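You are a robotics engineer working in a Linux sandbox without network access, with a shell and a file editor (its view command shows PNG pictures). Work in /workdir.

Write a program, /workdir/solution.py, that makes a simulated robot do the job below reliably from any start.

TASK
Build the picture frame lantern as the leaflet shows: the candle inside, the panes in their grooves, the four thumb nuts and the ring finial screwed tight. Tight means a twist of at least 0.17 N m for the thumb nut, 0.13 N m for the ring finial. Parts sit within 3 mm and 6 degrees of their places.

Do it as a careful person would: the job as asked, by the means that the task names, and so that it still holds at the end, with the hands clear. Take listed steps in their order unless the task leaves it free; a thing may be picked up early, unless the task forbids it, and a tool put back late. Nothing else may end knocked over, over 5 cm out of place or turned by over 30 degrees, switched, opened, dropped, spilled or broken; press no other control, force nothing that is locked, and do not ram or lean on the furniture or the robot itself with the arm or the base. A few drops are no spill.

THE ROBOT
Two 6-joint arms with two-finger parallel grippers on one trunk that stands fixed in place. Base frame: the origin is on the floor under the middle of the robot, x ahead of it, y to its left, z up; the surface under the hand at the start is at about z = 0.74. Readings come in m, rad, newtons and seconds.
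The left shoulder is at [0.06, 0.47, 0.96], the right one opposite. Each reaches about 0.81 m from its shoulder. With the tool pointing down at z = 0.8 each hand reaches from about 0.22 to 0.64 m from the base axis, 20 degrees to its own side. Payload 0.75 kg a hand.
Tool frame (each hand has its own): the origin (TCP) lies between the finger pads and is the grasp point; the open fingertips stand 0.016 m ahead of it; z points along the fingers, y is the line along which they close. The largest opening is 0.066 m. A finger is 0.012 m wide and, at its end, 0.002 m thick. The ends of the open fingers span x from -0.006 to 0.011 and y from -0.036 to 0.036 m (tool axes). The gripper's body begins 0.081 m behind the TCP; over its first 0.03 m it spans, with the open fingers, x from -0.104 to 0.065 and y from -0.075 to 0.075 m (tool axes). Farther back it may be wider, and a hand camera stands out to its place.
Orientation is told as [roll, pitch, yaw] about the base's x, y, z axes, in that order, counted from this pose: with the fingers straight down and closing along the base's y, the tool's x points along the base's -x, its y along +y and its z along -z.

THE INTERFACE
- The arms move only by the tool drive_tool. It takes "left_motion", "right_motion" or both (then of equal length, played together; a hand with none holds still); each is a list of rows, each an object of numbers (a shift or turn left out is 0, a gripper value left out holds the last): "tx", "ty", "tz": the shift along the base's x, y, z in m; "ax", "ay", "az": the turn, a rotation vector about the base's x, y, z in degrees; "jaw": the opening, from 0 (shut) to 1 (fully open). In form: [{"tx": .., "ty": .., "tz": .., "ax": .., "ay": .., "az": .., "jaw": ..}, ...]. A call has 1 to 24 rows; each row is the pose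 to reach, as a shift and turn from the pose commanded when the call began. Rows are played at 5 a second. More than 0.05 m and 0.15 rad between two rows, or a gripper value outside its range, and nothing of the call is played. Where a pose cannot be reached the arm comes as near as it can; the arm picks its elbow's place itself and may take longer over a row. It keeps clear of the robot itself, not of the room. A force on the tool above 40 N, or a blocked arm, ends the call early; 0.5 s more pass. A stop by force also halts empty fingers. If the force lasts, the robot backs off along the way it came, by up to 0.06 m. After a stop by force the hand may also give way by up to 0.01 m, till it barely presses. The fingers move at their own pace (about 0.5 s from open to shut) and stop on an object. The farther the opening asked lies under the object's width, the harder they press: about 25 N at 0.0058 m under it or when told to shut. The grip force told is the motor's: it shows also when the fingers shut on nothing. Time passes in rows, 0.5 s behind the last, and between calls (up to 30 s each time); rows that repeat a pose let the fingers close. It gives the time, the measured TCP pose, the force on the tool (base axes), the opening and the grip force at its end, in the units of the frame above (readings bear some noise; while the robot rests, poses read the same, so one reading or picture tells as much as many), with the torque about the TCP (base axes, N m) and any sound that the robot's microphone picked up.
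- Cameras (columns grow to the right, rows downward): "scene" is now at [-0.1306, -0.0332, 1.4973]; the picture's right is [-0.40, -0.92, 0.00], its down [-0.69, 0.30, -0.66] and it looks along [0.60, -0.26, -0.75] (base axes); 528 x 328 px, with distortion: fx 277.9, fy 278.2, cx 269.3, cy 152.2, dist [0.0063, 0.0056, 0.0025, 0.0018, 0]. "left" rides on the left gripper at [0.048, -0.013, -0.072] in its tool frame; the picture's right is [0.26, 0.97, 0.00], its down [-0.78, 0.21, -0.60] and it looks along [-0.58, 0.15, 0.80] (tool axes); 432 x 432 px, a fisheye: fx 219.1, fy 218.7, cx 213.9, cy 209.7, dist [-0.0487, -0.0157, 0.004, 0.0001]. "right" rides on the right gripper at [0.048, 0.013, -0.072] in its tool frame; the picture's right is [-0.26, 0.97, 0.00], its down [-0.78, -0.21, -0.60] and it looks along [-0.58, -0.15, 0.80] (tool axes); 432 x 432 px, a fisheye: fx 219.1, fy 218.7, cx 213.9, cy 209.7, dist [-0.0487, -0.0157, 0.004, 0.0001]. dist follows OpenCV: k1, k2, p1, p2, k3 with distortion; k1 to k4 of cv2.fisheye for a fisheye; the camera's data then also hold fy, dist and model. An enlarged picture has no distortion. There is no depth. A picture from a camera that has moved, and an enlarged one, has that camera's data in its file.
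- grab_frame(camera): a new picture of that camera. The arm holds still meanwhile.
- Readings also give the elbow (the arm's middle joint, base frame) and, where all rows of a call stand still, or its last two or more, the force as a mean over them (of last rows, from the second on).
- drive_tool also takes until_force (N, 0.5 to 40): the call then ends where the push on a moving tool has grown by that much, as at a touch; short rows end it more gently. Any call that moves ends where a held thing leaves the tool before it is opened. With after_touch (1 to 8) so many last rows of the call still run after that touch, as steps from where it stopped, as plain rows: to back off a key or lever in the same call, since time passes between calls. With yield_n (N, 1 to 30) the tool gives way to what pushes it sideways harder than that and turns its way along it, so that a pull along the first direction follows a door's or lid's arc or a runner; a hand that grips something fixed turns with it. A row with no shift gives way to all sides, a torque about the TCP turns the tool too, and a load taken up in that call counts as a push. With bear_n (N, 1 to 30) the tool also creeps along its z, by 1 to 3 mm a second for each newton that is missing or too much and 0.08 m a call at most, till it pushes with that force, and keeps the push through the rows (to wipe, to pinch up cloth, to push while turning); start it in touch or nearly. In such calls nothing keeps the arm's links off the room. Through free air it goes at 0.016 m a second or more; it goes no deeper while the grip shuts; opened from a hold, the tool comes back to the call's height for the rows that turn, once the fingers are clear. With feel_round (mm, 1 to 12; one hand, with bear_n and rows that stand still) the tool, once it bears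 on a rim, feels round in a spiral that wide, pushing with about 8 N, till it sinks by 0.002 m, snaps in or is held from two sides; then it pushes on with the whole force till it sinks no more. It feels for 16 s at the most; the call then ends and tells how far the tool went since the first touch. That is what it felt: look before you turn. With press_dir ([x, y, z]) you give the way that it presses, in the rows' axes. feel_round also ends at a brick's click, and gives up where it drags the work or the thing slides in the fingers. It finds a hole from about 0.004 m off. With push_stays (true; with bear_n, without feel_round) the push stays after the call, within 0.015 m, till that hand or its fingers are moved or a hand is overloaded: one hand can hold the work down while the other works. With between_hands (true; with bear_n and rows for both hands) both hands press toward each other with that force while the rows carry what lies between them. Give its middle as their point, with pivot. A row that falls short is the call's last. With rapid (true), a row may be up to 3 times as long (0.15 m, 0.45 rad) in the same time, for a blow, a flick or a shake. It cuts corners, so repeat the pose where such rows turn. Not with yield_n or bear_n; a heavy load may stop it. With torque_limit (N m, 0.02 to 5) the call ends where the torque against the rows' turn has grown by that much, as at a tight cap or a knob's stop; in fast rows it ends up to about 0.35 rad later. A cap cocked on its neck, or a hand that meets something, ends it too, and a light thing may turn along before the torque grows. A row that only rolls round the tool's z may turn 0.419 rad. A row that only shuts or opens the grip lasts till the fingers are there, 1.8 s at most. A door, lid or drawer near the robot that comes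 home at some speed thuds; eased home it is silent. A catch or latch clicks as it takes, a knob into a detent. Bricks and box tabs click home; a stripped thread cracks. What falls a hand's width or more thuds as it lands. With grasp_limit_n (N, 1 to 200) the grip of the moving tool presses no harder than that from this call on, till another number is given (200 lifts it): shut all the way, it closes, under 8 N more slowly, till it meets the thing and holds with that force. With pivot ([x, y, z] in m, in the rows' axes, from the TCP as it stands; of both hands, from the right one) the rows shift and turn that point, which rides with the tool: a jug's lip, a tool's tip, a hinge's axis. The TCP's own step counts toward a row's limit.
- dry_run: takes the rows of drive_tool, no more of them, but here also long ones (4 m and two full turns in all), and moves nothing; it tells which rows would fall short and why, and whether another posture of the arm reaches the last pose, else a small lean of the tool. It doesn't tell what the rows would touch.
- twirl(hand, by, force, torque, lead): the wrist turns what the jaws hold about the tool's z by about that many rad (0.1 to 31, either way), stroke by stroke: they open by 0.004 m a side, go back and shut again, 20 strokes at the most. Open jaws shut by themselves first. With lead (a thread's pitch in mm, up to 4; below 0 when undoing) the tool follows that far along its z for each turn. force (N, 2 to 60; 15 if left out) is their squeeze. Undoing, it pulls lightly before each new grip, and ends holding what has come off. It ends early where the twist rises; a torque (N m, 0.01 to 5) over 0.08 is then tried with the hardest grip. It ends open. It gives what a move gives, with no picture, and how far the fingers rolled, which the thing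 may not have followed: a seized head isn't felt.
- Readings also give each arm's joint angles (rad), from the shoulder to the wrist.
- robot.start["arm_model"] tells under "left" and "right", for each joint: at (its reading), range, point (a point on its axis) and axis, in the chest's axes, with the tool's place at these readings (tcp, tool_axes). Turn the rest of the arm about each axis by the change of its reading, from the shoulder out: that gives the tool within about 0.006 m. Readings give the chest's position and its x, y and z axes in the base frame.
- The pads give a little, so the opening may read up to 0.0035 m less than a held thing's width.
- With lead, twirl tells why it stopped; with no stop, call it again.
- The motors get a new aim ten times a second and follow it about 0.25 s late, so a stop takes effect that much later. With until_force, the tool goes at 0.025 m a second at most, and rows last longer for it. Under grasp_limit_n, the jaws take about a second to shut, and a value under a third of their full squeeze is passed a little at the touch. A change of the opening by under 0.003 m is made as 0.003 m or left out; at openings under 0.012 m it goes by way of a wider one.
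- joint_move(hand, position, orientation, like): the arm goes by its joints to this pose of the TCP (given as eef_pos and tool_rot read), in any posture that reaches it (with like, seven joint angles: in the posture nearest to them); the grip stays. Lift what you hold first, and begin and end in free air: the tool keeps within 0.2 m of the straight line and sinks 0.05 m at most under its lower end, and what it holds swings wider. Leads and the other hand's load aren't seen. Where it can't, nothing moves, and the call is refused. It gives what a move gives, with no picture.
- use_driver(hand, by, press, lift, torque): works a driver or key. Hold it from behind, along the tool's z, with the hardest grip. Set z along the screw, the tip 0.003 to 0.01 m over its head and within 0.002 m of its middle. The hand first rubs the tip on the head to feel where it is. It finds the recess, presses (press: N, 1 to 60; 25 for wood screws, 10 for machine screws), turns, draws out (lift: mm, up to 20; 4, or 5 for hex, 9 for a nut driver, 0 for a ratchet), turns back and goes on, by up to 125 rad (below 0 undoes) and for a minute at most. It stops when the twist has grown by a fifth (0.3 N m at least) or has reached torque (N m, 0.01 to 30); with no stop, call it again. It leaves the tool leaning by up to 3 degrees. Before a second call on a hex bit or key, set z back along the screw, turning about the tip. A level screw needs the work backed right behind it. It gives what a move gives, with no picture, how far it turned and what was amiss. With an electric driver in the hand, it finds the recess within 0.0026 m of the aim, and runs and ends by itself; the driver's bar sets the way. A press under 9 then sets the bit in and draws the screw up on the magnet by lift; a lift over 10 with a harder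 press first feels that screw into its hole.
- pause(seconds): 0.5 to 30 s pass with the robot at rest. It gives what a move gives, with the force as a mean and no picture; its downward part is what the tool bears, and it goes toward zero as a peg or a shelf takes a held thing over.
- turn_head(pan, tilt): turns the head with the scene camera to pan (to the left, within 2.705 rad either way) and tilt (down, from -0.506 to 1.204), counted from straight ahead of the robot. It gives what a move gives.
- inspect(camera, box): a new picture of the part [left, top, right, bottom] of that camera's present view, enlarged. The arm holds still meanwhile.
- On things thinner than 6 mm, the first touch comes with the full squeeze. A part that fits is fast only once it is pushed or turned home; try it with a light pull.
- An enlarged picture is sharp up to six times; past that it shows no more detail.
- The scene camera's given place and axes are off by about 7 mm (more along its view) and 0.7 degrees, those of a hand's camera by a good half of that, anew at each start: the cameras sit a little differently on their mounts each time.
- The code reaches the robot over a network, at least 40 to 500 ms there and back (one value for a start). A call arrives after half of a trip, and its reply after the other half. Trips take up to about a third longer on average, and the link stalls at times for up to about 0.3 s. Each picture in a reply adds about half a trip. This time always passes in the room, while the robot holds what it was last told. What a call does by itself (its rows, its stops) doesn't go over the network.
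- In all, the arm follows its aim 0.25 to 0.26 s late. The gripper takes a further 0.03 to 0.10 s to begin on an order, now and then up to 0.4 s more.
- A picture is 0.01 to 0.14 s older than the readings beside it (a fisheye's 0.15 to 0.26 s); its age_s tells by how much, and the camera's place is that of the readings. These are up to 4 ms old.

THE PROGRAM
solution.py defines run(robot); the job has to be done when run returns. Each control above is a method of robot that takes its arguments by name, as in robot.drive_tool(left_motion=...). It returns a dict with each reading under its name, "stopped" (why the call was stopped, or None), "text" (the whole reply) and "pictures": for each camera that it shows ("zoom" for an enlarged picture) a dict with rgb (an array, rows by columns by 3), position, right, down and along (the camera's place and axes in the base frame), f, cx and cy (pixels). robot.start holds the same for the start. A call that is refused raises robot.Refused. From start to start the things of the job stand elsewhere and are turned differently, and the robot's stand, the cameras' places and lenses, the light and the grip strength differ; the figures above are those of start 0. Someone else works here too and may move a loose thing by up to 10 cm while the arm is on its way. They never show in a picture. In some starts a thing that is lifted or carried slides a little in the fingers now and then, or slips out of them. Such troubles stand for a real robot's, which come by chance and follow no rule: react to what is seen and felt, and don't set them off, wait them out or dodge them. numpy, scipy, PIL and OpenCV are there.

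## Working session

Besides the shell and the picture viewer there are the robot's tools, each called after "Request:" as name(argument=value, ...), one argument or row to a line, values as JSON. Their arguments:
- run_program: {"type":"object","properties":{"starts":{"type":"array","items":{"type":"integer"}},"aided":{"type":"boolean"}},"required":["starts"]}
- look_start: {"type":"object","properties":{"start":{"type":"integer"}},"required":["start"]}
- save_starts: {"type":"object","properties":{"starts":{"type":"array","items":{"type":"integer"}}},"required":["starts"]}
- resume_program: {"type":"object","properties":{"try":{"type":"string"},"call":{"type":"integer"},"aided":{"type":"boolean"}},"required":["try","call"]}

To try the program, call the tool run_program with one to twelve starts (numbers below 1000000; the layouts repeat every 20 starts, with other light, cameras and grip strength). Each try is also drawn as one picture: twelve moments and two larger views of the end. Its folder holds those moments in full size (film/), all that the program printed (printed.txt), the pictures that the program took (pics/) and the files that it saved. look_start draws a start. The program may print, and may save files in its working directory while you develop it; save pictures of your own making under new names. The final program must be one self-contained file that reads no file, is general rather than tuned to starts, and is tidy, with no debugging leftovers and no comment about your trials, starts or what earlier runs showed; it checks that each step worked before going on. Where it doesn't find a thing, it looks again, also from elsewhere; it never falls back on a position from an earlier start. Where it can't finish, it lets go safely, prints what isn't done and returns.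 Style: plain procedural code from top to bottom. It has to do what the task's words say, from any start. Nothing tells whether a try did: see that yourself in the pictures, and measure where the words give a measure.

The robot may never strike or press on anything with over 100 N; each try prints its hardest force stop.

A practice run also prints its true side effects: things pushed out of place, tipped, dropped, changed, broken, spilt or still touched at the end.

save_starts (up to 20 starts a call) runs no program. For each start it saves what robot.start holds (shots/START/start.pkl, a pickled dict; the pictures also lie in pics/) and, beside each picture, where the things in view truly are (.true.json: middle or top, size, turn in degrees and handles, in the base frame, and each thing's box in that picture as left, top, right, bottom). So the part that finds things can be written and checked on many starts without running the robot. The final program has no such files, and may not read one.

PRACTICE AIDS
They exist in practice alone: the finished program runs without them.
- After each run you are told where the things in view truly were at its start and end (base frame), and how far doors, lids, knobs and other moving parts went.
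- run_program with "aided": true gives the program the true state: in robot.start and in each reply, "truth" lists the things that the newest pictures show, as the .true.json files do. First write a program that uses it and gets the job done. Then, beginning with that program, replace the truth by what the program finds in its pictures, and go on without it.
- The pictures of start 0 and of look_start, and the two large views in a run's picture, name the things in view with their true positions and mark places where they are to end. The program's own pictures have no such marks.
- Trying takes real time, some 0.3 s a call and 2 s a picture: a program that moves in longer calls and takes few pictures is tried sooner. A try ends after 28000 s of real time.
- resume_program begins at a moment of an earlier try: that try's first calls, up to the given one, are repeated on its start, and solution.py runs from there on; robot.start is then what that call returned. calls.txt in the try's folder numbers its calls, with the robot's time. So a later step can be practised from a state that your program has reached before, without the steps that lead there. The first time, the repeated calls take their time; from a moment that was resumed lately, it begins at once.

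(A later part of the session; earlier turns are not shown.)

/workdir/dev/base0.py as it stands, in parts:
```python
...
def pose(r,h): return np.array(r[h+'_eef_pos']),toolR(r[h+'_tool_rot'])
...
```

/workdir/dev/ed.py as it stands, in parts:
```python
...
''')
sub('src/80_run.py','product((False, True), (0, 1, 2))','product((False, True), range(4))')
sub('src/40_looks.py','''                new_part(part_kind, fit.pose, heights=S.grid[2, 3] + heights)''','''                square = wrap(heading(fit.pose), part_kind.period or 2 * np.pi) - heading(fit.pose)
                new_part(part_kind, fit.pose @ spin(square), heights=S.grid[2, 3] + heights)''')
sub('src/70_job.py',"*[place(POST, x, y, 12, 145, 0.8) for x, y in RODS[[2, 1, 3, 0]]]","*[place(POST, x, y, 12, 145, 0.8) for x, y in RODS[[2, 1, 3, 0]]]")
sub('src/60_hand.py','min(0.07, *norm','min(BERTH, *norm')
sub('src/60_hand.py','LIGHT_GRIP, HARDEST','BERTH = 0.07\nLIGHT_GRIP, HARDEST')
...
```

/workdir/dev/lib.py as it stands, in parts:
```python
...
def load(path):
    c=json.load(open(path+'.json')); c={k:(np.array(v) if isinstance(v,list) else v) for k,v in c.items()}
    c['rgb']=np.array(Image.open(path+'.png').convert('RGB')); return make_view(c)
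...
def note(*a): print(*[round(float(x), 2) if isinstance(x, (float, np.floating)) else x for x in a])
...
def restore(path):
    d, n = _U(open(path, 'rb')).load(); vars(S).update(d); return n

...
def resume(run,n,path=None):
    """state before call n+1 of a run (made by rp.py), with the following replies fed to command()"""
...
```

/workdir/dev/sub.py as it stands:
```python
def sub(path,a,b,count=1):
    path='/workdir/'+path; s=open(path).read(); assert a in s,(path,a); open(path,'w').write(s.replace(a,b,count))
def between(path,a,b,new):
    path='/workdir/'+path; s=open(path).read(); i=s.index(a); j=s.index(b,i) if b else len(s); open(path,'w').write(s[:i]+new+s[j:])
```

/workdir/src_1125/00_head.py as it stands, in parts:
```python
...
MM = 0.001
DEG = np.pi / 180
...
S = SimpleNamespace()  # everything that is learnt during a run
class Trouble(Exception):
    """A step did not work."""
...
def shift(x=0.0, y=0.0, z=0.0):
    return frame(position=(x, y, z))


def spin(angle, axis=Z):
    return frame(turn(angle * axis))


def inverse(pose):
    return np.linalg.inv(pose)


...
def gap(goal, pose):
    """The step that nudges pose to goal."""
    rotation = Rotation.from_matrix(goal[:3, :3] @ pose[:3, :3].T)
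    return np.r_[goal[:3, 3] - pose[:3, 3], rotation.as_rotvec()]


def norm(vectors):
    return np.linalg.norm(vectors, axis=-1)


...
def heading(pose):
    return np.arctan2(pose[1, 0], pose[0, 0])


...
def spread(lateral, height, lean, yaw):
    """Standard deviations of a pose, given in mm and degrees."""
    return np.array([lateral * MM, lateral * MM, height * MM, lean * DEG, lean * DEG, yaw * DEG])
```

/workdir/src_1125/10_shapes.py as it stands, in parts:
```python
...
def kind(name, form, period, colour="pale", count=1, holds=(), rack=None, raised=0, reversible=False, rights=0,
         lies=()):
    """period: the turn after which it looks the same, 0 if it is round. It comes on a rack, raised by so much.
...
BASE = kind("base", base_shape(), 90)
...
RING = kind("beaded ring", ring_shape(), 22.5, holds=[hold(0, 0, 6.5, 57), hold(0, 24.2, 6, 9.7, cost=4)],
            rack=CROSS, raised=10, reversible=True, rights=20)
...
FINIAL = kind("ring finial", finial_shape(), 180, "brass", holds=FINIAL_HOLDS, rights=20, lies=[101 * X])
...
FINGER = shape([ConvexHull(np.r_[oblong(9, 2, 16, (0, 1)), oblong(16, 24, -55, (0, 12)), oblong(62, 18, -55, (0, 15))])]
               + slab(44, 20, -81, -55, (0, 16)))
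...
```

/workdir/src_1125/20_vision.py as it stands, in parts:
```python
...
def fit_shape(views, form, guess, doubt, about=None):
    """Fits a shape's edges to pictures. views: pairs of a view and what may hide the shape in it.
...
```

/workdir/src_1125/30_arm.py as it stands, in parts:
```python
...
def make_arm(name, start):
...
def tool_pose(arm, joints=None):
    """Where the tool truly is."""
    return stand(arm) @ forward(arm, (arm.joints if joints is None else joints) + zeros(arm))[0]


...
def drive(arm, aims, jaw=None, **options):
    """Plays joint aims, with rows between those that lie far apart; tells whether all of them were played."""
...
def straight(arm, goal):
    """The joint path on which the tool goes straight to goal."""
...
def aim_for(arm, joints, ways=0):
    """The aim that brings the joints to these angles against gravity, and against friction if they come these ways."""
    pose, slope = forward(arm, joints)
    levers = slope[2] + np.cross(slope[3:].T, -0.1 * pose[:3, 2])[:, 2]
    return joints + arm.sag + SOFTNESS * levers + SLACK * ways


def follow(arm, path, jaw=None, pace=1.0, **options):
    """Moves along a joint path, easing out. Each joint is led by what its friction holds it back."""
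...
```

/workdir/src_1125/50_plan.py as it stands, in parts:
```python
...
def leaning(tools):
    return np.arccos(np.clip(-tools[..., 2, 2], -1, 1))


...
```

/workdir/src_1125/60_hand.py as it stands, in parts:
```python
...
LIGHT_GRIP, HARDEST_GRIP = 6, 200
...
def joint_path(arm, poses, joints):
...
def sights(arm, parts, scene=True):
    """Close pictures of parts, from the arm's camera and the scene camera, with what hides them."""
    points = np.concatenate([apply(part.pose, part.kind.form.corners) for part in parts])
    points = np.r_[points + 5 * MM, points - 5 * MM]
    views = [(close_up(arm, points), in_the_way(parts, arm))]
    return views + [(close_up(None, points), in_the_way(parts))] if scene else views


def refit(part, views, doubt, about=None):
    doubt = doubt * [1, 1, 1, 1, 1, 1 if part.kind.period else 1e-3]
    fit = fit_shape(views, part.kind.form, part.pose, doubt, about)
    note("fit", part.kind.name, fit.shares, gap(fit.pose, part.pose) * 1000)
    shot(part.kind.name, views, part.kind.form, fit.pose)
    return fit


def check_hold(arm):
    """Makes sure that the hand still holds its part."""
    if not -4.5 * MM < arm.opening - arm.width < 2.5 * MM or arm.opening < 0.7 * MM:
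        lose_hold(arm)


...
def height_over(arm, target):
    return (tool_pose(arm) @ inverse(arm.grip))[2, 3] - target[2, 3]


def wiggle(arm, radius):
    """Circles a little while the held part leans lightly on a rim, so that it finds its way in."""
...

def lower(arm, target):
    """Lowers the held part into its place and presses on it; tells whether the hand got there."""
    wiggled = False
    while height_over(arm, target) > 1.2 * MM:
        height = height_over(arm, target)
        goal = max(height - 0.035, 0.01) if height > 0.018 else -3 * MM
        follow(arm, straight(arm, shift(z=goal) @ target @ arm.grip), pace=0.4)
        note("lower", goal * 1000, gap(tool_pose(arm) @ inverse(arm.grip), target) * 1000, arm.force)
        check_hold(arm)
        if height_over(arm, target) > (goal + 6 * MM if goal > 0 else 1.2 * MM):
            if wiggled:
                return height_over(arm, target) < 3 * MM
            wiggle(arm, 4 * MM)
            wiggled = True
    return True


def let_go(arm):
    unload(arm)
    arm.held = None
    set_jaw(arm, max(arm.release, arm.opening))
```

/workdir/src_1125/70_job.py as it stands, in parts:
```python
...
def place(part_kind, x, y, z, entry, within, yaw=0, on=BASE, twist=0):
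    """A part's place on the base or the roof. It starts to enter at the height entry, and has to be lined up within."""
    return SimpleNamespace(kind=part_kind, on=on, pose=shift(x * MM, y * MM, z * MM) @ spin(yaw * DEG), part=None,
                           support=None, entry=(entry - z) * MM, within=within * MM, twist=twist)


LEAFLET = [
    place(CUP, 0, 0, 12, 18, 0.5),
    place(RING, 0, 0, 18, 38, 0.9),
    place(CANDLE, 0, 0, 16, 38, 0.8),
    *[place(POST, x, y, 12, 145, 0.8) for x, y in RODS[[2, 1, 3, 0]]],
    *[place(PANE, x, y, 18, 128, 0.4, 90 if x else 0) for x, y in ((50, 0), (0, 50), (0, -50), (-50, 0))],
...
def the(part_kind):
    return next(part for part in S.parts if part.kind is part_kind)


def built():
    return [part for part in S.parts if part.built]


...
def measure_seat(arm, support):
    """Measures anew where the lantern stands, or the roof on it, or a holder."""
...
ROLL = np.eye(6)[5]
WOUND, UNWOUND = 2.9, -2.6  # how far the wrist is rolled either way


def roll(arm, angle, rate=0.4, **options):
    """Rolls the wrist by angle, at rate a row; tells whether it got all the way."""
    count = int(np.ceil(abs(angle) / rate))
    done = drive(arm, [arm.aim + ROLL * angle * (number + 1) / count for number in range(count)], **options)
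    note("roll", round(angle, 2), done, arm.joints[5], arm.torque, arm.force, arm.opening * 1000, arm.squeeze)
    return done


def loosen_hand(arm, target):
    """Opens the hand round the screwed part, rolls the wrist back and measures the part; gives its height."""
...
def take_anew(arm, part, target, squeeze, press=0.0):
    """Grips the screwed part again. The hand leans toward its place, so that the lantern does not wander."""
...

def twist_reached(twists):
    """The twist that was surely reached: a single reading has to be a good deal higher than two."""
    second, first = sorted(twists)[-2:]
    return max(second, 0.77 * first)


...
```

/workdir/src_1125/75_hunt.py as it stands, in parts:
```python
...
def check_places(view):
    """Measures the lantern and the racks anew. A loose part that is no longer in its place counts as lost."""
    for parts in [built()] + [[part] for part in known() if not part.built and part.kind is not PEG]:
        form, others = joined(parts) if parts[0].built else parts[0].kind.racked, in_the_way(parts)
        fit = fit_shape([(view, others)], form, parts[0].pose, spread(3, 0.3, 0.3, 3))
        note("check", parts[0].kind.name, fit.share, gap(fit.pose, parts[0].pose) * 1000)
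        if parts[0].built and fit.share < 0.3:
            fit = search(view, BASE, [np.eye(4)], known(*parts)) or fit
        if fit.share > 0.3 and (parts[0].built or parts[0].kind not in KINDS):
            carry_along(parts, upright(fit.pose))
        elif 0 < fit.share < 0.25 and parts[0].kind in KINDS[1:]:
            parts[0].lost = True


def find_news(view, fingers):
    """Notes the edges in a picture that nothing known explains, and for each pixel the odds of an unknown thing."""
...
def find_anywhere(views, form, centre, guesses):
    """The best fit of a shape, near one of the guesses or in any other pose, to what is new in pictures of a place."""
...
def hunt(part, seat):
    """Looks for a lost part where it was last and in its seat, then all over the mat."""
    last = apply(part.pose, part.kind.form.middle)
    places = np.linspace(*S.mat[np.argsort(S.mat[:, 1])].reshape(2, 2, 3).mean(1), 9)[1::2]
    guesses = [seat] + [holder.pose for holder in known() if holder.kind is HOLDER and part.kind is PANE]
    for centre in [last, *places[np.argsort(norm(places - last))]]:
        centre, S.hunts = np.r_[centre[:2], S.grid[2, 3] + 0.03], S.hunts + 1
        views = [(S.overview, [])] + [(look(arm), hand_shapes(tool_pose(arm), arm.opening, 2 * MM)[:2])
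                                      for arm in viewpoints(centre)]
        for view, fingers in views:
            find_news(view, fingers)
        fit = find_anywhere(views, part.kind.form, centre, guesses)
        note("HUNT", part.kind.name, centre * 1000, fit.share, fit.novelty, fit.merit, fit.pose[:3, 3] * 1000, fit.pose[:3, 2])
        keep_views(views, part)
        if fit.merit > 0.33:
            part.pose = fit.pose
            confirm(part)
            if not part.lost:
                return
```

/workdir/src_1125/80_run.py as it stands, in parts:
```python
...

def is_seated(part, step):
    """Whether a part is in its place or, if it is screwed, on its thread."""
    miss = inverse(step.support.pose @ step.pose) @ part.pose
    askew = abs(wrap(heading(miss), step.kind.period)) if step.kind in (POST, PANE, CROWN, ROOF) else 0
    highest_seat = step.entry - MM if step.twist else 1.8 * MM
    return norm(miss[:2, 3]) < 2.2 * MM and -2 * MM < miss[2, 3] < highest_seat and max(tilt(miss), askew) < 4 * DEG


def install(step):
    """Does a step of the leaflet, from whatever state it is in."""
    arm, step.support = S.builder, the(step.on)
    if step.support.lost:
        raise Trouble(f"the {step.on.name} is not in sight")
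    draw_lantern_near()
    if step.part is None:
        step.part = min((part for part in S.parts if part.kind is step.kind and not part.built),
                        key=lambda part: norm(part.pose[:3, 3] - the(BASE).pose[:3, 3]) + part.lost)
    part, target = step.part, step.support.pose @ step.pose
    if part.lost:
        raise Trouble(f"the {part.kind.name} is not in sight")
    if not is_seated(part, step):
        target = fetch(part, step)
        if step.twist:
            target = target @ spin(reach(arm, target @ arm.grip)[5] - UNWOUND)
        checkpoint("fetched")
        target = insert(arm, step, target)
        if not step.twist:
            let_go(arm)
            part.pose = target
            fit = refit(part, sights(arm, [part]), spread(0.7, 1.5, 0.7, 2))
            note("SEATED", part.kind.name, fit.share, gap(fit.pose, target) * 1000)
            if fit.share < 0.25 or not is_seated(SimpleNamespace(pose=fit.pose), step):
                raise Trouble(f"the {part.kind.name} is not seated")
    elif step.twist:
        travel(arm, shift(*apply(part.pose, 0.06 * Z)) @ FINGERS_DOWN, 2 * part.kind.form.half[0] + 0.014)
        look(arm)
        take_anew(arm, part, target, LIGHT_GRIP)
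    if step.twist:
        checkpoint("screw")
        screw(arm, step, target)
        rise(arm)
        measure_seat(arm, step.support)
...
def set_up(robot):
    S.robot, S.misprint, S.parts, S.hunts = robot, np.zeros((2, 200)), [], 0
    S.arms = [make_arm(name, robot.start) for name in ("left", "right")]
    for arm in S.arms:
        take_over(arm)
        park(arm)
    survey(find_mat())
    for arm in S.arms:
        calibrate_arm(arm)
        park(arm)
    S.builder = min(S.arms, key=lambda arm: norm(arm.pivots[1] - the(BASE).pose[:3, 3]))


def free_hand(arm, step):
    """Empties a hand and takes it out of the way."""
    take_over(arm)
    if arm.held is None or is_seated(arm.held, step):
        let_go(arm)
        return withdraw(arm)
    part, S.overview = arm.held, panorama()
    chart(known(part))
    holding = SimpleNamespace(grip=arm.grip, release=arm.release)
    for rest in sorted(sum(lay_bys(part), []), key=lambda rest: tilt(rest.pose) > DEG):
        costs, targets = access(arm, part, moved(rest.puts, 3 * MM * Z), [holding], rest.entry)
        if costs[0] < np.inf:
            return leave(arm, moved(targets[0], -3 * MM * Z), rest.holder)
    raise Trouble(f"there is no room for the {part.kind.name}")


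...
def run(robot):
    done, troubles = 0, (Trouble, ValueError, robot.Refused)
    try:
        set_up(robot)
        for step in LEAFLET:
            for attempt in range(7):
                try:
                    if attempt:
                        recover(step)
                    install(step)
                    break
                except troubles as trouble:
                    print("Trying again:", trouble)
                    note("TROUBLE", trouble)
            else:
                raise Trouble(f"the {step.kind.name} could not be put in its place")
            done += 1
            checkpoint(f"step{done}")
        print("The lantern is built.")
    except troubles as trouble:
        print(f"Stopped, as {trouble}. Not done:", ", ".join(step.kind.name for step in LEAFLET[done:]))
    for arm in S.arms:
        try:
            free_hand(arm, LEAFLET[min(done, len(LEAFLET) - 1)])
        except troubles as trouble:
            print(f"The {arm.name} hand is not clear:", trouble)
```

```bash
cd /workdir; sed -n 1,215p src/40_looks.py
```

```text
# ---------------------------------------------------------------- the scene camera

TABLE = 0.74


def box_around(view, points, least=0):
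    """The part of a picture that holds the points, at least so many pixels wide."""
    pixels, size = project(view, points), np.array(view.rgb.shape[1::-1])
    half = np.maximum((np.ptp(pixels, axis=0) / size).max() * size, least * size / size[0]) / 2
    half = np.minimum(half, size / 2 - 2)
    middle = np.clip((pixels.min(0) + pixels.max(0)) / 2, half + 1, size - half - 1)
    return [int(value) for value in np.r_[middle - half, middle + half]]


def enlarge(camera, box):
    return make_view(command("inspect", camera=camera, box=box)["pictures"]["zoom"])


def mat_corners(view, height, spacing):
    """The corners of the largest blue patch on the table, or None."""
    x, y = np.meshgrid(np.arange(0.1, 0.9, spacing), np.arange(-0.9, 0.9, spacing))
    points = np.stack([x, y, np.full(x.shape, height)], -1)
    pixels = project(view, points)
    blue = is_blue(pick_pixels(cv2.GaussianBlur(view.rgb, (0, 0), 1.0), pixels)) & in_picture(view, pixels)
    patches = ndimage.label(ndimage.binary_opening(ndimage.binary_closing(blue, iterations=2), iterations=2))[0]
    sizes = np.bincount(patches.ravel())[1:]
    if sizes.max(initial=0) * spacing ** 2 < 0.03:
        return None
    corners = cv2.boxPoints(cv2.minAreaRect(points[patches == sizes.argmax() + 1][:, :2].astype(np.float32)))
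    return np.c_[corners, np.full(4, height)]


def panorama():
    """One sharp scene picture of the mat and what stands on it, put together from enlarged ones."""
    size, zoom = np.array(S.scene.rgb.shape[1::-1]), 1100 / S.scene.focal[0]
    rim = S.mat + 0.02 * unit(S.mat - S.mat.mean(0))
    spots = np.linspace(np.linspace(rim[0], rim[1], 30), np.linspace(rim[3], rim[2], 30), 30).reshape(-1, 3)
    pixels = np.clip(project(S.scene, np.r_[spots, spots + 0.15 * Z]), 4, size - 5)
    low, high, middle = pixels.min(0), pixels.max(0), pixels.mean(0)
    view = amended(S.scene, focal=S.scene.focal * zoom, centre=(S.scene.centre - low) * zoom)
    view.rgb = np.zeros((*((high - low) * zoom).astype(int)[::-1], 3), np.float32)
    half = size / zoom / 2
    cells = ((pixels - low) / (high - low + 1e-6) * np.ceil((high - low) / half / 2)).astype(int) @ [1, 100]
    groups = [pixels[cells == cell] for cell in np.unique(cells)]
    for group in sorted(groups, key=lambda group: norm(group.mean(0) - middle)):
        at = np.clip(middle, group.max(0) - half, group.min(0) + half)
        tile = enlarge("scene", [int(value) for value in np.r_[at - half - 3, at + half + 4]])
        scale = view.focal / tile.focal
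        warp = np.c_[np.diag(scale), view.centre - scale * tile.centre]
        rgb, cover = (cv2.warpAffine(image, warp, view.rgb.shape[1::-1], flags=cv2.INTER_CUBIC)
                      for image in (tile.rgb, np.pad(np.ones(np.array(tile.rgb.shape[:2]) - 4), 2)))
        both, fresh = (cover > 0.5) & (view.rgb[..., 2] > 0), (cover > 0.5) & (view.rgb[..., 2] == 0)
        gain = np.median(view.rgb[both] / rgb[both].clip(1), 0) if both.any() else 1
        view.rgb[fresh] = (gain * rgb[fresh]).clip(1)
    return view


def find_mat():
    """Turns the head to the mat and sets up the world frame on its grid; gives a picture of it."""
    for pan in (0.0, -0.6, 0.6):
        command("turn_head", pan=pan, tilt=0.95)
        S.scene = make_view(command("grab_frame", camera="scene")["pictures"]["scene"])
        S.mat = mat_corners(S.scene, TABLE, 4 * MM)
        if S.mat is None:
            continue
        way = S.mat.mean(0) + 0.05 * Z - S.scene.pose[:3, 3]
        command("turn_head", pan=float(np.arctan2(way[1], way[0])), tilt=float(np.arctan2(-way[2], norm(way[:2]))))
        S.scene = make_view(command("grab_frame", camera="scene")["pictures"]["scene"])
        view = panorama()
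        if level_on_grid(view):
            return view
    raise Trouble("the mat is not in sight")


def level_on_grid(view):
    sight, planes = grid_points(view, 1.0)
    lines = np.cross(planes @ view.pose[:3, :3].T, Z)
    S.grid = shift(z=TABLE) @ spin(np.angle(np.exp(4j * np.arctan2(lines[:, 1], lines[:, 0])).sum()) / 4)
    seen = fit_grid(sight, planes, view.focal[0], view.told, True)
    if seen is None:
        return False
    centre = S.mat.mean(0)
    told = view.told @ inverse(seen.pose)
    level = shift(*apply(told, centre)) @ spin(heading(told)) @ shift(*-centre)
    S.grid, S.scene.pose = level @ S.grid, level @ seen.pose
    view.pose = S.scene.pose
    S.mat = mat_corners(view, S.grid[2, 3], 2 * MM)
    return S.mat is not None


# ---------------------------------------------------------------- finding parts

def silhouette(view, form, pose):
    mask = np.zeros(view.rgb.shape[:2], np.uint8)
    for hull in form.hulls:
        cv2.fillConvexPoly(mask, cv2.convexHull(project(view, apply(pose, hull)).round().astype(np.int32)), 1)
    return mask > 0


def colour_masks(view):
    """Where dark, brass and pale parts may be."""
    rgb = view.plain
    blue = is_blue(rgb)
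    mat = np.median(rgb[blue], 0)
    dark = rgb.max(-1) < 0.5 * mat[2]
    brass = rgb[..., 2] / mat[2] < 0.6 * rgb[..., 1] / mat[1]
    return {"dark": dark & ~brass, "brass": brass, "pale": ~blue & ~ndimage.binary_erosion(dark, iterations=3)}


def edge_maps(view):
    """For eight directions, how surely an edge runs across it close to each pixel."""
    gx, gy = edge_slopes(view)
    angles = np.arange(8) * np.pi / 8
    sizes = [norm(gx * np.float32(np.cos(angle)) + gy * np.float32(np.sin(angle))) for angle in angles]
    contrast = (np.array(sizes) - np.roll(sizes, 4, 0)).clip(0) / (view.plain.mean(-1) + 40)
    return ndimage.gaussian_filter(contrast ** 2 / (contrast ** 2 + 0.04 ** 2), (0, 0.7, 0.7))


def nearest_pixels(view, points):
    pixels = project(view, points).round().astype(int)
    return pixels[..., 1].clip(0, view.rgb.shape[0] - 1), pixels[..., 0].clip(0, view.rgb.shape[1] - 1)


def edge_spots(view, points, tangents):
    """Where edge samples lie in the edge maps."""
    along = project(view, points + MM * tangents) - project(view, points)
    direction = np.round(np.arctan2(along[..., 0], -along[..., 1]) * 8 / np.pi).astype(int) % 8
    return direction, *nearest_pixels(view, points)


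def edge_score(view, maps, form, pose, shifts):
    """How well a shape's edges meet the picture's, for each of some small shifts."""
    seen, points, _ = visible_edges(view, form, pose, [])
    if len(points) < 12:
        return np.zeros(len(shifts))
    seen, points = seen[::len(points) // 100 + 1], points[::len(points) // 100 + 1]
    direction = edge_spots(view, points, form.edges[seen, 3:6] @ pose[:3, :3].T)[0]
    return maps[(direction, *nearest_pixels(view, points + shifts[:, None]))].mean(1)


def candidates(view, maps, coloured, part_kind, rest, spots):
    """Likely poses of a part that lies as in rest, as pairs of score and pose."""
    form, found = part_kind.racked, []
    period = part_kind.period if tilt(rest) < 0.1 else 2 * np.pi
    inner = np.random.default_rng(0).permutation(form.inner)[:32]
    allowed, fill = ndimage.binary_dilation(coloured, iterations=2), ndimage.gaussian_filter(coloured * 1.0, 0.8)
    for yaw in np.arange(0, period + 1e-6, 3.5 * MM / form.radius):
        pose, places, misses = spin(yaw) @ rest, spots, np.zeros(len(spots), int)
        for number, point in enumerate(apply(pose, inner[:14])):
            misses = misses + ~allowed[nearest_pixels(view, places + point)]
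            places, misses = places[misses <= number // 5], misses[misses <= number // 5]
        cells = np.floor(places[:, 0] / 0.1) * 100 + np.floor(places[:, 1] / 0.1)
        for cell in np.unique(cells):
            group = places[cells == cell]
            scores = edge_score(view, maps, form, shift(*group.mean(0)) @ pose, group - group.mean(0))
            scores *= fill[nearest_pixels(view, group[:, None] + apply(pose, inner))].mean(1)
            scores *= silhouette(view, form, shift(*group.mean(0)) @ pose).sum() ** 0.5
            for apart in (4 * MM, 15 * MM, 0):
                best = group[scores.argmax()]
                found.append((scores.max(), shift(*best) @ pose))
                scores = scores * (norm(group - best) > apart)
    return found


def search(view, part_kind, rests, parts):
    """Looks for parts of a kind all over the mat, apart from some known parts; gives the best fit or None."""
    if not hasattr(view, "maps"):
        view.maps, view.masks = edge_maps(view), colour_masks(view)
    taken = np.zeros(view.rgb.shape[:2], bool)
    for part in parts:
        taken |= silhouette(view, part.kind.form, part.pose)
    coloured = view.masks[part_kind.colour] | taken
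    maps = view.maps * ~ndimage.binary_dilation(taken, iterations=1)
    low, high = S.mat.min(0), S.mat.max(0)
    x, y = np.meshgrid(np.arange(low[0], high[0], 2 * MM), np.arange(low[1], high[1], 2 * MM))
    spots = np.c_[x.ravel(), y.ravel(), np.full(x.size, S.grid[2, 3])]
    found = [pair for rest in rests for pair in candidates(view, maps, coloured, part_kind, rest, spots)]
    guesses = []
    for _, pose in sorted(found, key=lambda pair: -pair[0]):
        if len(guesses) < 7 and all(norm(gap(pose, other)[:3]) > 4 * MM for other in guesses):
            guesses.append(pose)
    others = [(part.kind.form, part.pose, 1.5 * MM) for part in parts]
    fits = [fit_shape([(view, others)], part_kind.racked, pose, spread(2.5, 0.3, 0.6, 3)) for pose in guesses]
    for fit in fits:
        own = silhouette(view, part_kind.racked, fit.pose)
        fit.share *= np.sqrt((coloured & own & ~taken).sum() / max((own & ~taken).sum(), 0.7 * own.sum(), 1))
        fit.area = own.sum()
    return max((fit for fit in fits if fit.share > 0.3), key=lambda fit: fit.share * fit.area ** 0.5, default=None)


def new_part(part_kind, pose, **state):
    part = SimpleNamespace(kind=part_kind, pose=pose, built=part_kind is BASE, lost=False, heights=[pose[2, 3]])
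    S.parts.append(amended(part, **state))


def known(*apart):
    """The parts whose places are known, apart from some."""
    return [part for part in S.parts if not part.lost and all(part is not other for other in apart)]


def find_rack(view, part):
    """Looks for the rack that a part comes on."""
    rack, others = part.kind.rack, [(other.kind.form, other.pose, 0.5 * MM) for other in known()]
    floor = shift(z=S.grid[2, 3] - part.pose[2, 3]) @ upright(part.pose)
    if rack is PEG:
        return new_part(PEG, floor)
    yaws = np.arange(0, rack.period - 1e-6, 15 * DEG if rack is CROSS else part.kind.period)
    fit = max((fit_shape([(view, others)], rack.form, floor @ spin(yaw), spread(3, 0.2, 0.2, 4)) for yaw in yaws),
              key=lambda fit: fit.share)
    note("rack", rack.name, fit.share, gap(fit.pose, floor) * 1000)
    if fit.share > 0.3:
        new_part(rack, upright(fit.pose))
```

```bash
cd /workdir; sed -n 215,344p src/40_looks.py; grep -l "hunt_" dev/*.py | head; cat dev/sub.py
```

```text
def survey(view):
    """Finds the parts of the kit and their racks. A part that is not found counts as lost."""
    S.parts = []
    for part_kind in KINDS:
        heights = np.unique([0, part_kind.raised])
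        for _ in range(part_kind.count):
            fit = search(view, part_kind, [shift(z=part_kind.raised)], known())
            if fit is None:
                new_part(part_kind, shift(*S.mat.mean(0)), lost=True)
            else:
                note("found", part_kind.name, fit.share, fit.pose[:3, 3] * 1000, heading(fit.pose) / DEG)
                square = wrap(heading(fit.pose), part_kind.period or 2 * np.pi) - heading(fit.pose)
                new_part(part_kind, fit.pose @ spin(square), heights=S.grid[2, 3] + heights)
    for part in known():
        if part.kind.rack is not None:
            find_rack(view, part)


# ---------------------------------------------------------------- the hand cameras

GRID_BOX = [110, 25, 320, 235]


def hand_shapes(tool, opening, margin):
    fingers = [moved(pose, (pose[..., :3, 1].T * opening / 2).T) for pose in (tool, tool @ spin(np.pi))]
    return [(FINGER, pose, margin) for pose in fingers] + [(PALM, tool, margin)]


def in_the_way(parts, own=None):
    """What may hide some parts from the scene camera, or from the camera of the arm own."""
    others = [(other.kind.form, other.pose, 0.5 * MM) for other in known(*parts)]
    for arm in S.arms:
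        shapes = hand_shapes(tool_pose(arm), arm.opening, 1.0 * MM if arm is own else 3 * MM)
        others += shapes[:2] if arm is own else shapes
    return others


def hand_view(arm, box):
    view = enlarge(arm.name, box)
    view.pose = tool_pose(arm) @ camera_mount(arm)
    return view


def close_up(arm, points):
    """An enlarged picture of the points, from the arm's camera or, with no arm, from the scene camera."""
    if arm is None:
        view = enlarge("scene", box_around(S.scene, points, 88))
        view.pose = S.scene.pose
        return view
    arm.lens.pose = tool_pose(arm) @ camera_mount(arm)
    ahead = unit(points - arm.lens.pose[:3, 3]) @ arm.lens.pose[:3, 2] > 0.62
    return hand_view(arm, box_around(arm.lens, points[ahead], 72) if ahead.any() else GRID_BOX)


def read_grid(view, rough=False):
    points = grid_points(view)
    return fit_grid(*points, view.focal[0], view.pose, rough) or fit_grid(*points, view.focal[0], view.pose, True)


def look(arm):
    """Corrects the joint readings by a picture of the grid; gives the picture."""
    view = hand_view(arm, GRID_BOX)
    seen = read_grid(view)
    if seen is not None:
        camera, slope, _ = camera_slopes(arm, arm.joints)
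        weighted = slope.T @ seen.certainty
        total = weighted @ slope + np.eye(6) / (3 * ENCODER_NOISE) ** 2
        correction = np.linalg.solve(total, weighted @ gap(seen.pose, camera))
        note("look", correction * 1000, len(seen.miss), seen.miss.std() * 1000)
        if abs(correction).max() < 0.02:
            arm.correction = correction
            view.pose = tool_pose(arm) @ camera_mount(arm)
            view.seen = seen
    return view


def learn_from(arm, seen):
    arm.sightings.append((arm.joints.copy(), seen))
    calibrate(arm)
    arm.correction = np.zeros(6)
    for axis in (0, 1):
        lines, misses = seen.line[seen.axis == axis], seen.miss[seen.axis == axis]
        S.misprint[axis] += 0.4 * np.bincount(lines, misses, 200) / (np.bincount(lines, minlength=200) + 60)


def grid_cell(view):
    """The grid repeats: this gives the shift of the camera, by whole cells, at which the parts fit its picture."""
    cells = np.array([[x, y, 0] for x in range(-2, 3) for y in range(-2, 3)]) @ S.grid[:3, :3].T * GRID
    near = np.array([[x, y, 0] for x in (-1, 0, 1) for y in (-1, 0, 1)]) * 0.7 * MM
    maps, votes = edge_maps(view), np.zeros(len(cells))
    for part in known():
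        scores = edge_score(view, maps, part.kind.form, part.pose, (near - cells[:, None]).reshape(-1, 3))
        votes += scores.reshape(len(cells), -1).max(1) ** 2
    second, first = np.sort(votes)[-2:]
    note("cell", cells[votes.argmax()], first, second)
    return cells[votes.argmax()] if first > 1.3 * second else None


def park(arm):
    """Takes the hand to its own side, out of the scene camera's view of the mat."""
    move(arm, [reach(arm, shift(0.32, arm.pivots[0][1], 1.05) @ FINGERS_DOWN)])


def calibrate_arm(arm):
    """Looks at the mat from many poses."""
    middle, side = S.mat.mean(0), np.sign(arm.pivots[0][1])
    across = np.clip(side * np.array([0.08, 0.2, 0.32]), S.mat[:, 1].min() + 0.1, S.mat[:, 1].max() - 0.1)
    stops = [(1, 0, 0, 0), (0, 60, -20, -20), (2, 130, 25, -10), (1, 90, 0, 25), (0, 20, -10, -30), (2, -40, -25, 15),
             (1, -120, 25, -15), (0, -80, -25, -5), (2, -10, 5, -30), (1, 30, 20, 10), (0, -30, -15, -15)]
    for place, yaw, roll, pitch in stops:
        lean = frame(turn(np.array([-side * roll, pitch, 0]) * DEG) @ turn(yaw * DEG * Z))
        joints = reach(arm, shift(middle[0], across[place], middle[2]) @ lean @ shift(z=0.25) @ FINGERS_DOWN)
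        if joints is None:
            continue
        move(arm, [joints])
        view = hand_view(arm, GRID_BOX)
        seen = read_grid(view, True)
        if seen is None:
            continue
        view.pose = seen.pose
        cell = grid_cell(view)
        if cell is not None:
            seen.pose = shift(*cell) @ seen.pose
            note("cal", gap(seen.pose, camera_slopes(arm, arm.joints)[0]) * 1000, len(seen.miss))
            learn_from(arm, seen)
    note("calibration", arm.name, arm.calibration * 1000)
    if len(arm.sightings) < 5:
        raise Trouble(f"the {arm.name} camera does not make out the mat")
dev/devtools.py
dev/h0.py
dev/hl.py
dev/t10.py
dev/t11.py
dev/t12.py
dev/t13.py
def sub(path,a,b,count=1):
    path='/workdir/'+path; s=open(path).read(); assert a in s,(path,a); open(path,'w').write(s.replace(a,b,count))
def between(path,a,b,new):
    path='/workdir/'+path; s=open(path).read(); i=s.index(a); j=s.index(b,i) if b else len(s); open(path,'w').write(s[:i]+new+s[j:])
```

```bash
cd /workdir/dev; cat hl.py; cat rp.py; cat > t40.py <<'EOF'
exec(open('lib.py').read())
run='040_start66'
restore(f'/workdir/runs/{run}/cp_0251_hunt.pkl')
keep,i=pickle.load(open(f'/workdir/runs/{run}/hunt_0251.pkl','rb'))
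part=S.parts[i]; print(part.kind.name, part.pose[:3,3], heading(part.pose)/DEG)
views=[]
for d,f in keep:
    v=SimpleNamespace(**{**d,'rgb':d['rgb'].astype(np.float32)},slopes=None,seen=None)
    views.append((v,[(FINGER,p,m) for p,m in f]))
for v,f in views: find_news(v,f)
seat=the(BASE).pose@LEAFLET[1].pose
centre=np.r_[part.pose[:2,3],S.grid[2,3]+0.03]
for g in ([seat],[part.pose],[seat@spin(heading(inverse(seat)@part.pose))]):
    fit=find_anywhere(views,part.kind.form,centre,g); print(fit.share,fit.shares,fit.count,fit.novelty,fit.merit,gap(fit.pose,seat)*1000)
EOF
python3 t40.py
```

```text
from lib import *
def load_case(path):
    restore(path.replace('hunt_','cp_').replace('.pkl','_hunt.pkl')); keep,i=pickle.load(open(path,'rb'))
    views=[(SimpleNamespace(**{**v,'rgb':v['rgb'].astype(np.float32),'slopes':None}),[(FINGER,p,m) for p,m in o]) for v,o in keep]
    part=S.parts[i]; part.lost=True; centre=apply(part.pose,part.kind.form.middle); centre[2]=S.grid[2,3]+0.03
    return views,part,centre,i
"""rp.py RUN N [N..]: replays a run through its own solution.py; saves the state before the calls numbered N+1 in /tmp/cp"""
import sys,os,pickle,cv2,re,glob
run=glob.glob('/workdir/runs/'+sys.argv[1]+'*')[0]; wanted=sorted(map(int,sys.argv[2:])); name=os.path.basename(run)
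os.makedirs('/tmp/cp/'+name,exist_ok=True); os.chdir('/tmp/cp/'+name); os.environ['REPLAY']='1'
G={}; exec(compile(open(run+'/solution.py').read(),'solution.py','exec'),G)
class Stop(BaseException): pass
class Robot:
    class Refused(Exception): pass
    def __init__(s):
        s.f=open(run+'/replies.pkl','rb'); s.n=0
        p=run+'/start.pkl'; s.start=pickle.load(open(p if os.path.exists(p) else '/workdir/shots/%s/start.pkl'%name.split('start')[1],'rb'))
    def __getattr__(s,call):
        def f(**k):
            if s.n in wanted: G['checkpoint']('at')
            if s.n>=wanted[-1]: raise Stop()
            r=pickle.load(s.f); s.n+=1; assert r[0]==call,(s.n,r[0],call)
            d=dict(r[2]); d['pictures']={c:{**p,'rgb':cv2.imdecode(p['rgb'],1)} for c,p in d['pictures'].items()}; return d
        return f
G['shot']=lambda *a,**k:0
try: G['run'](Robot())
except Stop: pass
beaded ring [ 0.43 -0.16  0.75] 0.3275437358416382
0.34520687143416007 [0.42 0.34 0.32 0.33 0.31] 512 0.3851976614528415 0.3029955502980137 [    1.68     1.15    -0.06     7.16    18.5  -1949.11]
0.34520687143416007 [0.42 0.34 0.32 0.33 0.31] 512 0.3851976614528415 0.3029955502980137 [    1.68     1.15    -0.06     7.16    18.5  -1949.11]
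0.34520687143416007 [0.42 0.34 0.32 0.33 0.31] 512 0.3851976614528415 0.3029955502980137 [    1.68     1.15    -0.06     7.16    18.5  -1949.11]
```

```bash
cd /workdir/dev; python3 rp.py 040_start66 222 >/dev/null 2>&1; cat > t41.py <<'EOF'
exec(open('lib.py').read())
resume('040_start66',222)
arm=S.builder; part=the(RING); step=LEAFLET[1]; step.support=the(BASE)
print(arm.held, part.pose[:3,3])
views=sights(arm,[part]); target=part.pose
for d in (spread(0.7,1.5,0.7,2),spread(1.5,1.5,0.7,3),spread(2,1.5,0.7,4)):
    refit(part,views,d); refit(part,views[:1],d); refit(part,views[1:],d)
EOF
python3 t41.py
```

```text
None [ 0.43 -0.16  0.75]
fit beaded ring [0.2  0.41] [  0.52   1.01   2.4    1.86   2.66 -16.18]
fit beaded ring [0.16] [ 0.42  0.32  0.03  2.78  1.74 12.21]
fit beaded ring [0.4] [  0.65   0.93   1.55  -0.26   3.02 -21.77]
fit beaded ring [0.59 0.44] [ 2.64  1.59  0.59  1.34 -1.64  4.3 ]
fit beaded ring [0.57] [ 2.59  1.6   0.67  1.57 -0.28  3.84]
fit beaded ring [0.58] [ 1.74  1.3   1.05 -1.36  2.36 12.1 ]
fit beaded ring [0.59 0.44] [ 2.65  1.59  0.57  1.27 -1.88  4.41]
fit beaded ring [0.57] [ 2.61  1.6   0.65  1.51 -0.42  3.99]
fit beaded ring [0.59] [ 2.09  1.32  0.71 -1.26  1.78 16.55]
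```

```bash
cd /workdir/dev; python3 - <<'EOF'
from sub import *
# lower: wiggle only on a real jam
between('src/60_hand.py','def lower(arm, target):','def let_go','''def lower(arm, target):
    """Lowers the held part into its place and presses on it; tells whether the hand got there."""
    wiggled = False
    while height_over(arm, target) > 1.2 * MM:
        height = height_over(arm, target)
        goal = max(height - 0.035, 0.01) if height > 0.018 else -3 * MM
        follow(arm, straight(arm, shift(z=goal) @ target @ arm.grip), pace=0.4)
        note("lower", goal * 1000, gap(tool_pose(arm) @ inverse(arm.grip), target) * 1000, arm.force)
        check_hold(arm)
        if height_over(arm, target) > max(goal + 6 * MM, 2.6 * MM):
            if wiggled:
                return False
            wiggle(arm, 4 * MM)
            wiggled = True
        elif goal < 0:
            break
    return True


''')
sub('src/60_hand.py','max(goal + 6 * MM, 2.6 * MM)','goal + 6 * MM')
# seat check
between('src/80_run.py','''            let_go(arm)
            part.pose = target''','    elif step.twist:','''            let_go(arm)
            check_seat(arm, step, target)
''')
sub('src/80_run.py','def install(step):','''def check_seat(arm, step, target):
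    """Makes sure that a part that was let go is in its place."""
    part, step.part.pose = step.part, target
    views = sights(arm, [part])
    fit = refit(part, views, spread(0.7, 1.5, 0.7, 2))
    if fit.share < 0.45 or not is_seated(fit.pose, step):
        offset = inverse(step.support.pose) @ target
        measure_seat(arm, step.support)
        part.pose = step.support.pose @ offset
        fit = refit(part, views, spread(1.5, 1.5, 0.7, 3))
    note("SEATED", part.kind.name, fit.share, gap(fit.pose, target) * 1000)
    if fit.share < 0.25 or not is_seated(fit.pose, step):
        raise Trouble(f"the {part.kind.name} is not seated")


def install(step):''')
sub('src/80_run.py','    part, step.part.pose = step.part, target\n','    part = step.part\n    part.pose = target\n')
sub('src/80_run.py','''def is_seated(part, step):
    """Whether a part is in its place or, if it is screwed, on its thread."""
    miss = inverse(step.support.pose @ step.pose) @ part.pose''','''def is_seated(pose, step):
    """Whether a step's part is in its place or, if it is screwed, on its thread."""
    miss = inverse(step.support.pose @ step.pose) @ pose''')
sub('src/80_run.py','norm(miss[:2, 3]) < 2.2 * MM','norm(miss[:2, 3]) < 2.7 * MM')
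sub('src/80_run.py','if not is_seated(part, step):','if not is_seated(part.pose, step):')
sub('src/80_run.py','is_seated(arm.held, step)','is_seated(arm.held.pose, step)')
# hunt
sub('src/75_hunt.py','guesses = [seat] + [','guesses = [part.pose, seat @ spin(heading(inverse(seat) @ part.pose)), seat]\n    guesses += [')
sub('src/75_hunt.py','if fit.merit > 0.33:','if fit.merit > (0.24 if part.kind is RING else 0.33):')
sub('src/75_hunt.py','''        fit = fit_shape([(view, others)], form, parts[0].pose, spread(3, 0.3, 0.3, 3))''','''        fit = fit_shape([(view, others)], form, parts[0].pose, spread(3, 0.03 if parts[0].built else 0.3, 0.3, 3))''')
# screwing
sub('src/70_job.py','support=None, entry=(entry - z) * MM, within=within * MM, twist=twist)','support=None, entry=(entry - z) * MM, within=within * MM, twist=twist, twists=[0, 0])')
between('src/70_job.py','def twist_reached(twists):',None,'''def twist_reached(step):
    """The twist that was surely reached: a single reading has to be a good deal higher than two."""
    second, first = sorted(step.twists)[-2:]
    return max(second, 0.77 * first)


def tighten(arm, step):
    """Turns on, noting each twist. Once the part is snug it turns only a little, as slipping fingers lose it."""
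    drag, narrowest, nudges = np.median(arm.drags), arm.opening - 0.6 * MM, 0
    stride = 0.22 if step.kind is FINIAL else 0.5
    while (arm.joints[5] < WOUND - 0.2 and twist_reached(step) < 1.35 * step.twist
           and nudges < 4 and arm.opening > narrowest):
        snug = twist_reached(step) > SNUG
        nudges += snug
        roll(arm, 0.08 if snug or step.twists[-1] > 0.09 else min(stride, WOUND - arm.joints[5]), stride / 4)
        step.twists.append(arm.torque[2] - drag)
    note("TWIST", drag, np.sort(step.twists)[-5:], nudges, np.array(step.twists[-5:]))
    if nudges == 4 and max(step.twists[-4:]) < 0.08:
        step.twists = [0, 0]


def screw(arm, step, target):
    """Runs the held part down its thread with a light grip, then tightens it as far as the hardest grip can."""
    part, heights, pulls = arm.held, [step.entry] * 3, 0
    arm.anchor = aim_for(arm, joint_path(arm, [shift(z=-3 * MM) @ tool_pose(arm)], arm.joints)[0])
    drive(arm, [arm.anchor] * 3, 0, grasp_limit_n=LIGHT_GRIP)
    if leaning(tool_pose(arm)) < 3 * DEG and height_over(arm, target) > 3 * MM:
        roll(arm, WOUND - arm.joints[5], torque_limit=0.2)
    for _ in range(30):
        heights.append(loosen_hand(arm, target))
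        if heights[-1] > 2 * MM:
            step.twists = [0, 0]
        if twist_reached(step) > step.twist * (1.15 if pulls < 2 else 1) or pulls == 5:
            return
        stalled = heights[-1] > heights[-3] - 0.3 * MM
        if heights[-1] > 2.5 * MM and heights[-1] > heights[-4] - 0.4 * MM:
            raise Trouble(f"the {part.kind.name} does not run down its thread")
        snug = twist_reached(step) > SNUG
        if snug or min(heights[-2:]) < 1.5 * MM or stalled and heights[-1] < 2.5 * MM:
            take_anew(arm, part, part.pose if snug else target, HARDEST_GRIP)
            tighten(arm, step)
            pulls = pulls + snug if twist_reached(step) > SNUG else 0
        else:
            take_anew(arm, part, target, LIGHT_GRIP, 2 * MM * stalled)
            roll(arm, WOUND - arm.joints[5], torque_limit=0.2)
    raise Trouble(f"the {part.kind.name} does not get tight")
''')
sub('src/70_job.py','WOUND, UNWOUND = 2.9, -2.6  # how far the wrist is rolled either way\n','WOUND, UNWOUND = 2.9, -2.6  # how far the wrist is rolled either way\nSNUG = 0.11  # a twist above this shows that a screwed part has come down on its seat\n')
sub('src/80_run.py','''        print("The lantern is built.")
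''','''        print("The lantern is built.")
        for step in LEAFLET:
            if twist_reached(step) < step.twist:
                print(f"A {step.kind.name} may not be tight: the fingers slipped at {twist_reached(step):.2f} N m.")
''')
EOF
cd ..; bash dev/build.sh dev/none.py; cat dev/none.py; sed -n '/^def install/,/^def set_up/p' src/80_run.py
```

```text
def install(step):
    """Does a step of the leaflet, from whatever state it is in."""
    arm, step.support = S.builder, the(step.on)
    if step.support.lost:
        raise Trouble(f"the {step.on.name} is not in sight")
    draw_lantern_near()
    if step.part is None:
        step.part = min((part for part in S.parts if part.kind is step.kind and not part.built),
                        key=lambda part: norm(part.pose[:3, 3] - the(BASE).pose[:3, 3]) + part.lost)
    part, target = step.part, step.support.pose @ step.pose
    if part.lost:
        raise Trouble(f"the {part.kind.name} is not in sight")
    if not is_seated(part.pose, step):
        target = fetch(part, step)
        if step.twist:
            target = target @ spin(reach(arm, target @ arm.grip)[5] - UNWOUND)
        checkpoint("fetched")
        target = insert(arm, step, target)
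        if not step.twist:
            let_go(arm)
            check_seat(arm, step, target)
    elif step.twist:
        travel(arm, shift(*apply(part.pose, 0.06 * Z)) @ FINGERS_DOWN, 2 * part.kind.form.half[0] + 0.014)
        look(arm)
        take_anew(arm, part, target, LIGHT_GRIP)
    if step.twist:
        checkpoint("screw")
        screw(arm, step, target)
        rise(arm)
        measure_seat(arm, step.support)
        seat = step.support.pose @ step.pose
        part.pose = seat @ spin(heading(inverse(seat) @ part.pose))
        take_over(arm)
    part.built = True
    rise(arm)


def set_up(robot):
```

```bash
cd /workdir/dev; python3 - <<'EOF'
from sub import *
sub('src/70_job.py','''    return SimpleNamespace(kind=part_kind, on=on, pose=shift(x * MM, y * MM, z * MM) @ spin(yaw * DEG), part=None,
                           support=None, entry=(entry - z) * MM, within=within * MM, twist=twist, twists=[0, 0])''','''    return SimpleNamespace(kind=part_kind, on=on, pose=shift(x * MM, y * MM, z * MM) @ spin(yaw * DEG),
                           entry=(entry - z) * MM, within=within * MM, twist=twist)''')
sub('src/80_run.py','''    S.arms = [make_arm(name, robot.start) for name in ("left", "right")]
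''','''    S.arms = [make_arm(name, robot.start) for name in ("left", "right")]
    for step in LEAFLET:
        step.part, step.support, step.twists = None, None, [0, 0]
''')
EOF
cd ..; grep -n "step\.part\b\|step\.support" src/50_plan.py; sed -n '/^def run/,$p' src/80_run.py; bash dev/build.sh dev/none.py
```

```text
291:    costs, targets = access(S.builder, part, alike(part.kind, step.support.pose @ step.pose), ways, step.entry + 0.012,
def run(robot):
    done, troubles = 0, (Trouble, ValueError, robot.Refused)
    try:
        set_up(robot)
        for step in LEAFLET:
            for attempt in range(7):
                try:
                    if attempt:
                        recover(step)
                    install(step)
                    break
                except troubles as trouble:
                    print("Trying again:", trouble)
                    note("TROUBLE", trouble)
            else:
                raise Trouble(f"the {step.kind.name} could not be put in its place")
            done += 1
            checkpoint(f"step{done}")
        print("The lantern is built.")
        for step in LEAFLET:
            if twist_reached(step) < step.twist:
                print(f"A {step.kind.name} may not be tight: the fingers slipped at {twist_reached(step):.2f} N m.")
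    except troubles as trouble:
        print(f"Stopped, as {trouble}. Not done:", ", ".join(step.kind.name for step in LEAFLET[done:]))
    for arm in S.arms:
        try:
            free_hand(arm, LEAFLET[min(done, len(LEAFLET) - 1)])
        except troubles as trouble:
            print(f"The {arm.name} hand is not clear:", trouble)
```

Request:
run_program(
  starts=[61,63],
)

```text
start 61: the program ran to its end; ended at 1949 s after 1251 calls; force stops 0; side effects: none; picture: runs/041_start61/film.png
truly, at the start (base frame, m): candle cup middle [0.353, 0.108, 0.759], turned -90.0 degrees; beaded ring middle [0.383, 0.008, 0.761], turned -90.0 degrees; unlit candle middle [0.353, 0.188, 0.776], turned -90.0 degrees; grooved post middle [0.368, -0.297, 0.804], turned -90.0 degrees; framed pane middle [0.488, -0.316, 0.8], turned 0.0 degrees; grooved post middle [0.368, -0.357, 0.804], turned -90.0 degrees; framed pane middle [0.488, -0.371, 0.8], turned 0.0 degrees; grooved post middle [0.368, -0.417, 0.804], turned -90.0 degrees; framed pane middle [0.488, -0.426, 0.8], turned 0.0 degrees; grooved post middle [0.368, -0.477, 0.804], turned -90.0 degrees; framed pane middle [0.488, -0.481, 0.8], turned 0.0 degrees; lantern crown plate middle [0.478, 0.158, 0.762], turned -90.0 degrees; lantern roof middle [0.498, 0.008, 0.781], turned -90.0 degrees; round hood middle [0.288, 0.008, 0.752], turned -90.0 degrees; thumb nut middle [0.283, -0.297, 0.754], turned -90.0 degrees; thumb nut middle [0.283, -0.357, 0.754], turned -90.0 degrees
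truly, at the end (base frame, m): candle cup middle [0.417, -0.154, 0.771], turned -101.0 degrees; beaded ring middle [0.417, -0.153, 0.769], turned -113.0 degrees; unlit candle middle [0.417, -0.154, 0.792], turned -102.0 degrees; grooved post middle [0.475, -0.115, 0.816], turned -101.0 degrees; framed pane middle [0.465, -0.164, 0.818], turned 79.0 degrees; grooved post middle [0.456, -0.213, 0.816], turned -100.0 degrees; framed pane middle [0.426, -0.105, 0.818], turned -11.0 degrees; grooved post middle [0.376, -0.097, 0.816], turned -101.0 degrees; framed pane middle [0.407, -0.204, 0.818], turned -10.0 degrees; grooved post middle [0.358, -0.195, 0.816], turned -100.0 degrees; framed pane middle [0.367, -0.145, 0.818], turned -100.0 degrees; lantern crown plate middle [0.416, -0.154, 0.878], turned -101.0 degrees; lantern roof middle [0.498, 0.008, 0.781], turned -90.0 degrees; round hood middle [0.288, 0.008, 0.752], turned -90.0 degrees; thumb nut middle [0.475, -0.115, 0.89], turned 88.0 degrees; thumb nut middle [0.457, -0.213, 0.89], turned 81.0 degrees
Trying again: the thumb nut is not in the hand
Trying again: the base is not where it was
Trying again: the base is not where it was
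Trying again: the base is not where it was
Trying again: the base is not where it was
Trying again: the base is not where it was
Trying again: the base is not where it was
Stopped, as the thumb nut could not be put in its place. Not done: thumb nut, thumb nut, roof, hood, ring finial

start 63: the program ran to its end; ended at 1784 s after 1089 calls; force stops 0; side effects: none; picture: runs/041_start63/film.png
truly, at the start (base frame, m): candle cup middle [0.353, 0.108, 0.759], turned -90.0 degrees; beaded ring middle [0.383, 0.008, 0.761], turned -90.0 degrees; unlit candle middle [0.353, 0.188, 0.776], turned -90.0 degrees; grooved post middle [0.368, -0.297, 0.804], turned -90.0 degrees; framed pane middle [0.488, -0.316, 0.8], turned 0.0 degrees; grooved post middle [0.368, -0.357, 0.804], turned -90.0 degrees; framed pane middle [0.488, -0.371, 0.8], turned 0.0 degrees; grooved post middle [0.368, -0.417, 0.804], turned -90.0 degrees; framed pane middle [0.488, -0.426, 0.8], turned 0.0 degrees; grooved post middle [0.368, -0.477, 0.804], turned -90.0 degrees; framed pane middle [0.488, -0.481, 0.8], turned 0.0 degrees; lantern crown plate middle [0.478, 0.158, 0.762], turned -90.0 degrees; lantern roof middle [0.498, 0.008, 0.781], turned -90.0 degrees; round hood middle [0.288, 0.008, 0.752], turned -90.0 degrees; thumb nut middle [0.283, -0.297, 0.754], turned -90.0 degrees; thumb nut middle [0.283, -0.357, 0.754], turned -90.0 degrees
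truly, at the end (base frame, m): candle cup middle [0.432, -0.172, 0.771], turned -109.0 degrees; beaded ring middle [0.432, -0.174, 0.769], turned -128.0 degrees; unlit candle middle [0.432, -0.172, 0.792], turned -94.0 degrees; grooved post middle [0.486, -0.127, 0.816], turned -95.0 degrees; framed pane middle [0.482, -0.177, 0.818], turned -94.0 degrees; grooved post middle [0.478, -0.227, 0.816], turned -94.0 degrees; framed pane middle [0.436, -0.123, 0.818], turned -5.0 degrees; grooved post middle [0.387, -0.119, 0.816], turned -94.0 degrees; framed pane middle [0.428, -0.222, 0.818], turned -4.0 degrees; grooved post middle [0.378, -0.219, 0.816], turned -95.0 degrees; framed pane middle [0.382, -0.169, 0.818], turned -95.0 degrees; lantern crown plate middle [0.432, -0.172, 0.878], turned -95.0 degrees; lantern roof middle [0.432, -0.172, 0.91], turned -96.0 degrees; round hood middle [0.432, -0.173, 0.93], turned -97.0 degrees; thumb nut middle [0.486, -0.127, 0.89], turned 96.0 degrees; thumb nut middle [0.478, -0.227, 0.89], turned 91.0 degrees
The lantern is built.
```

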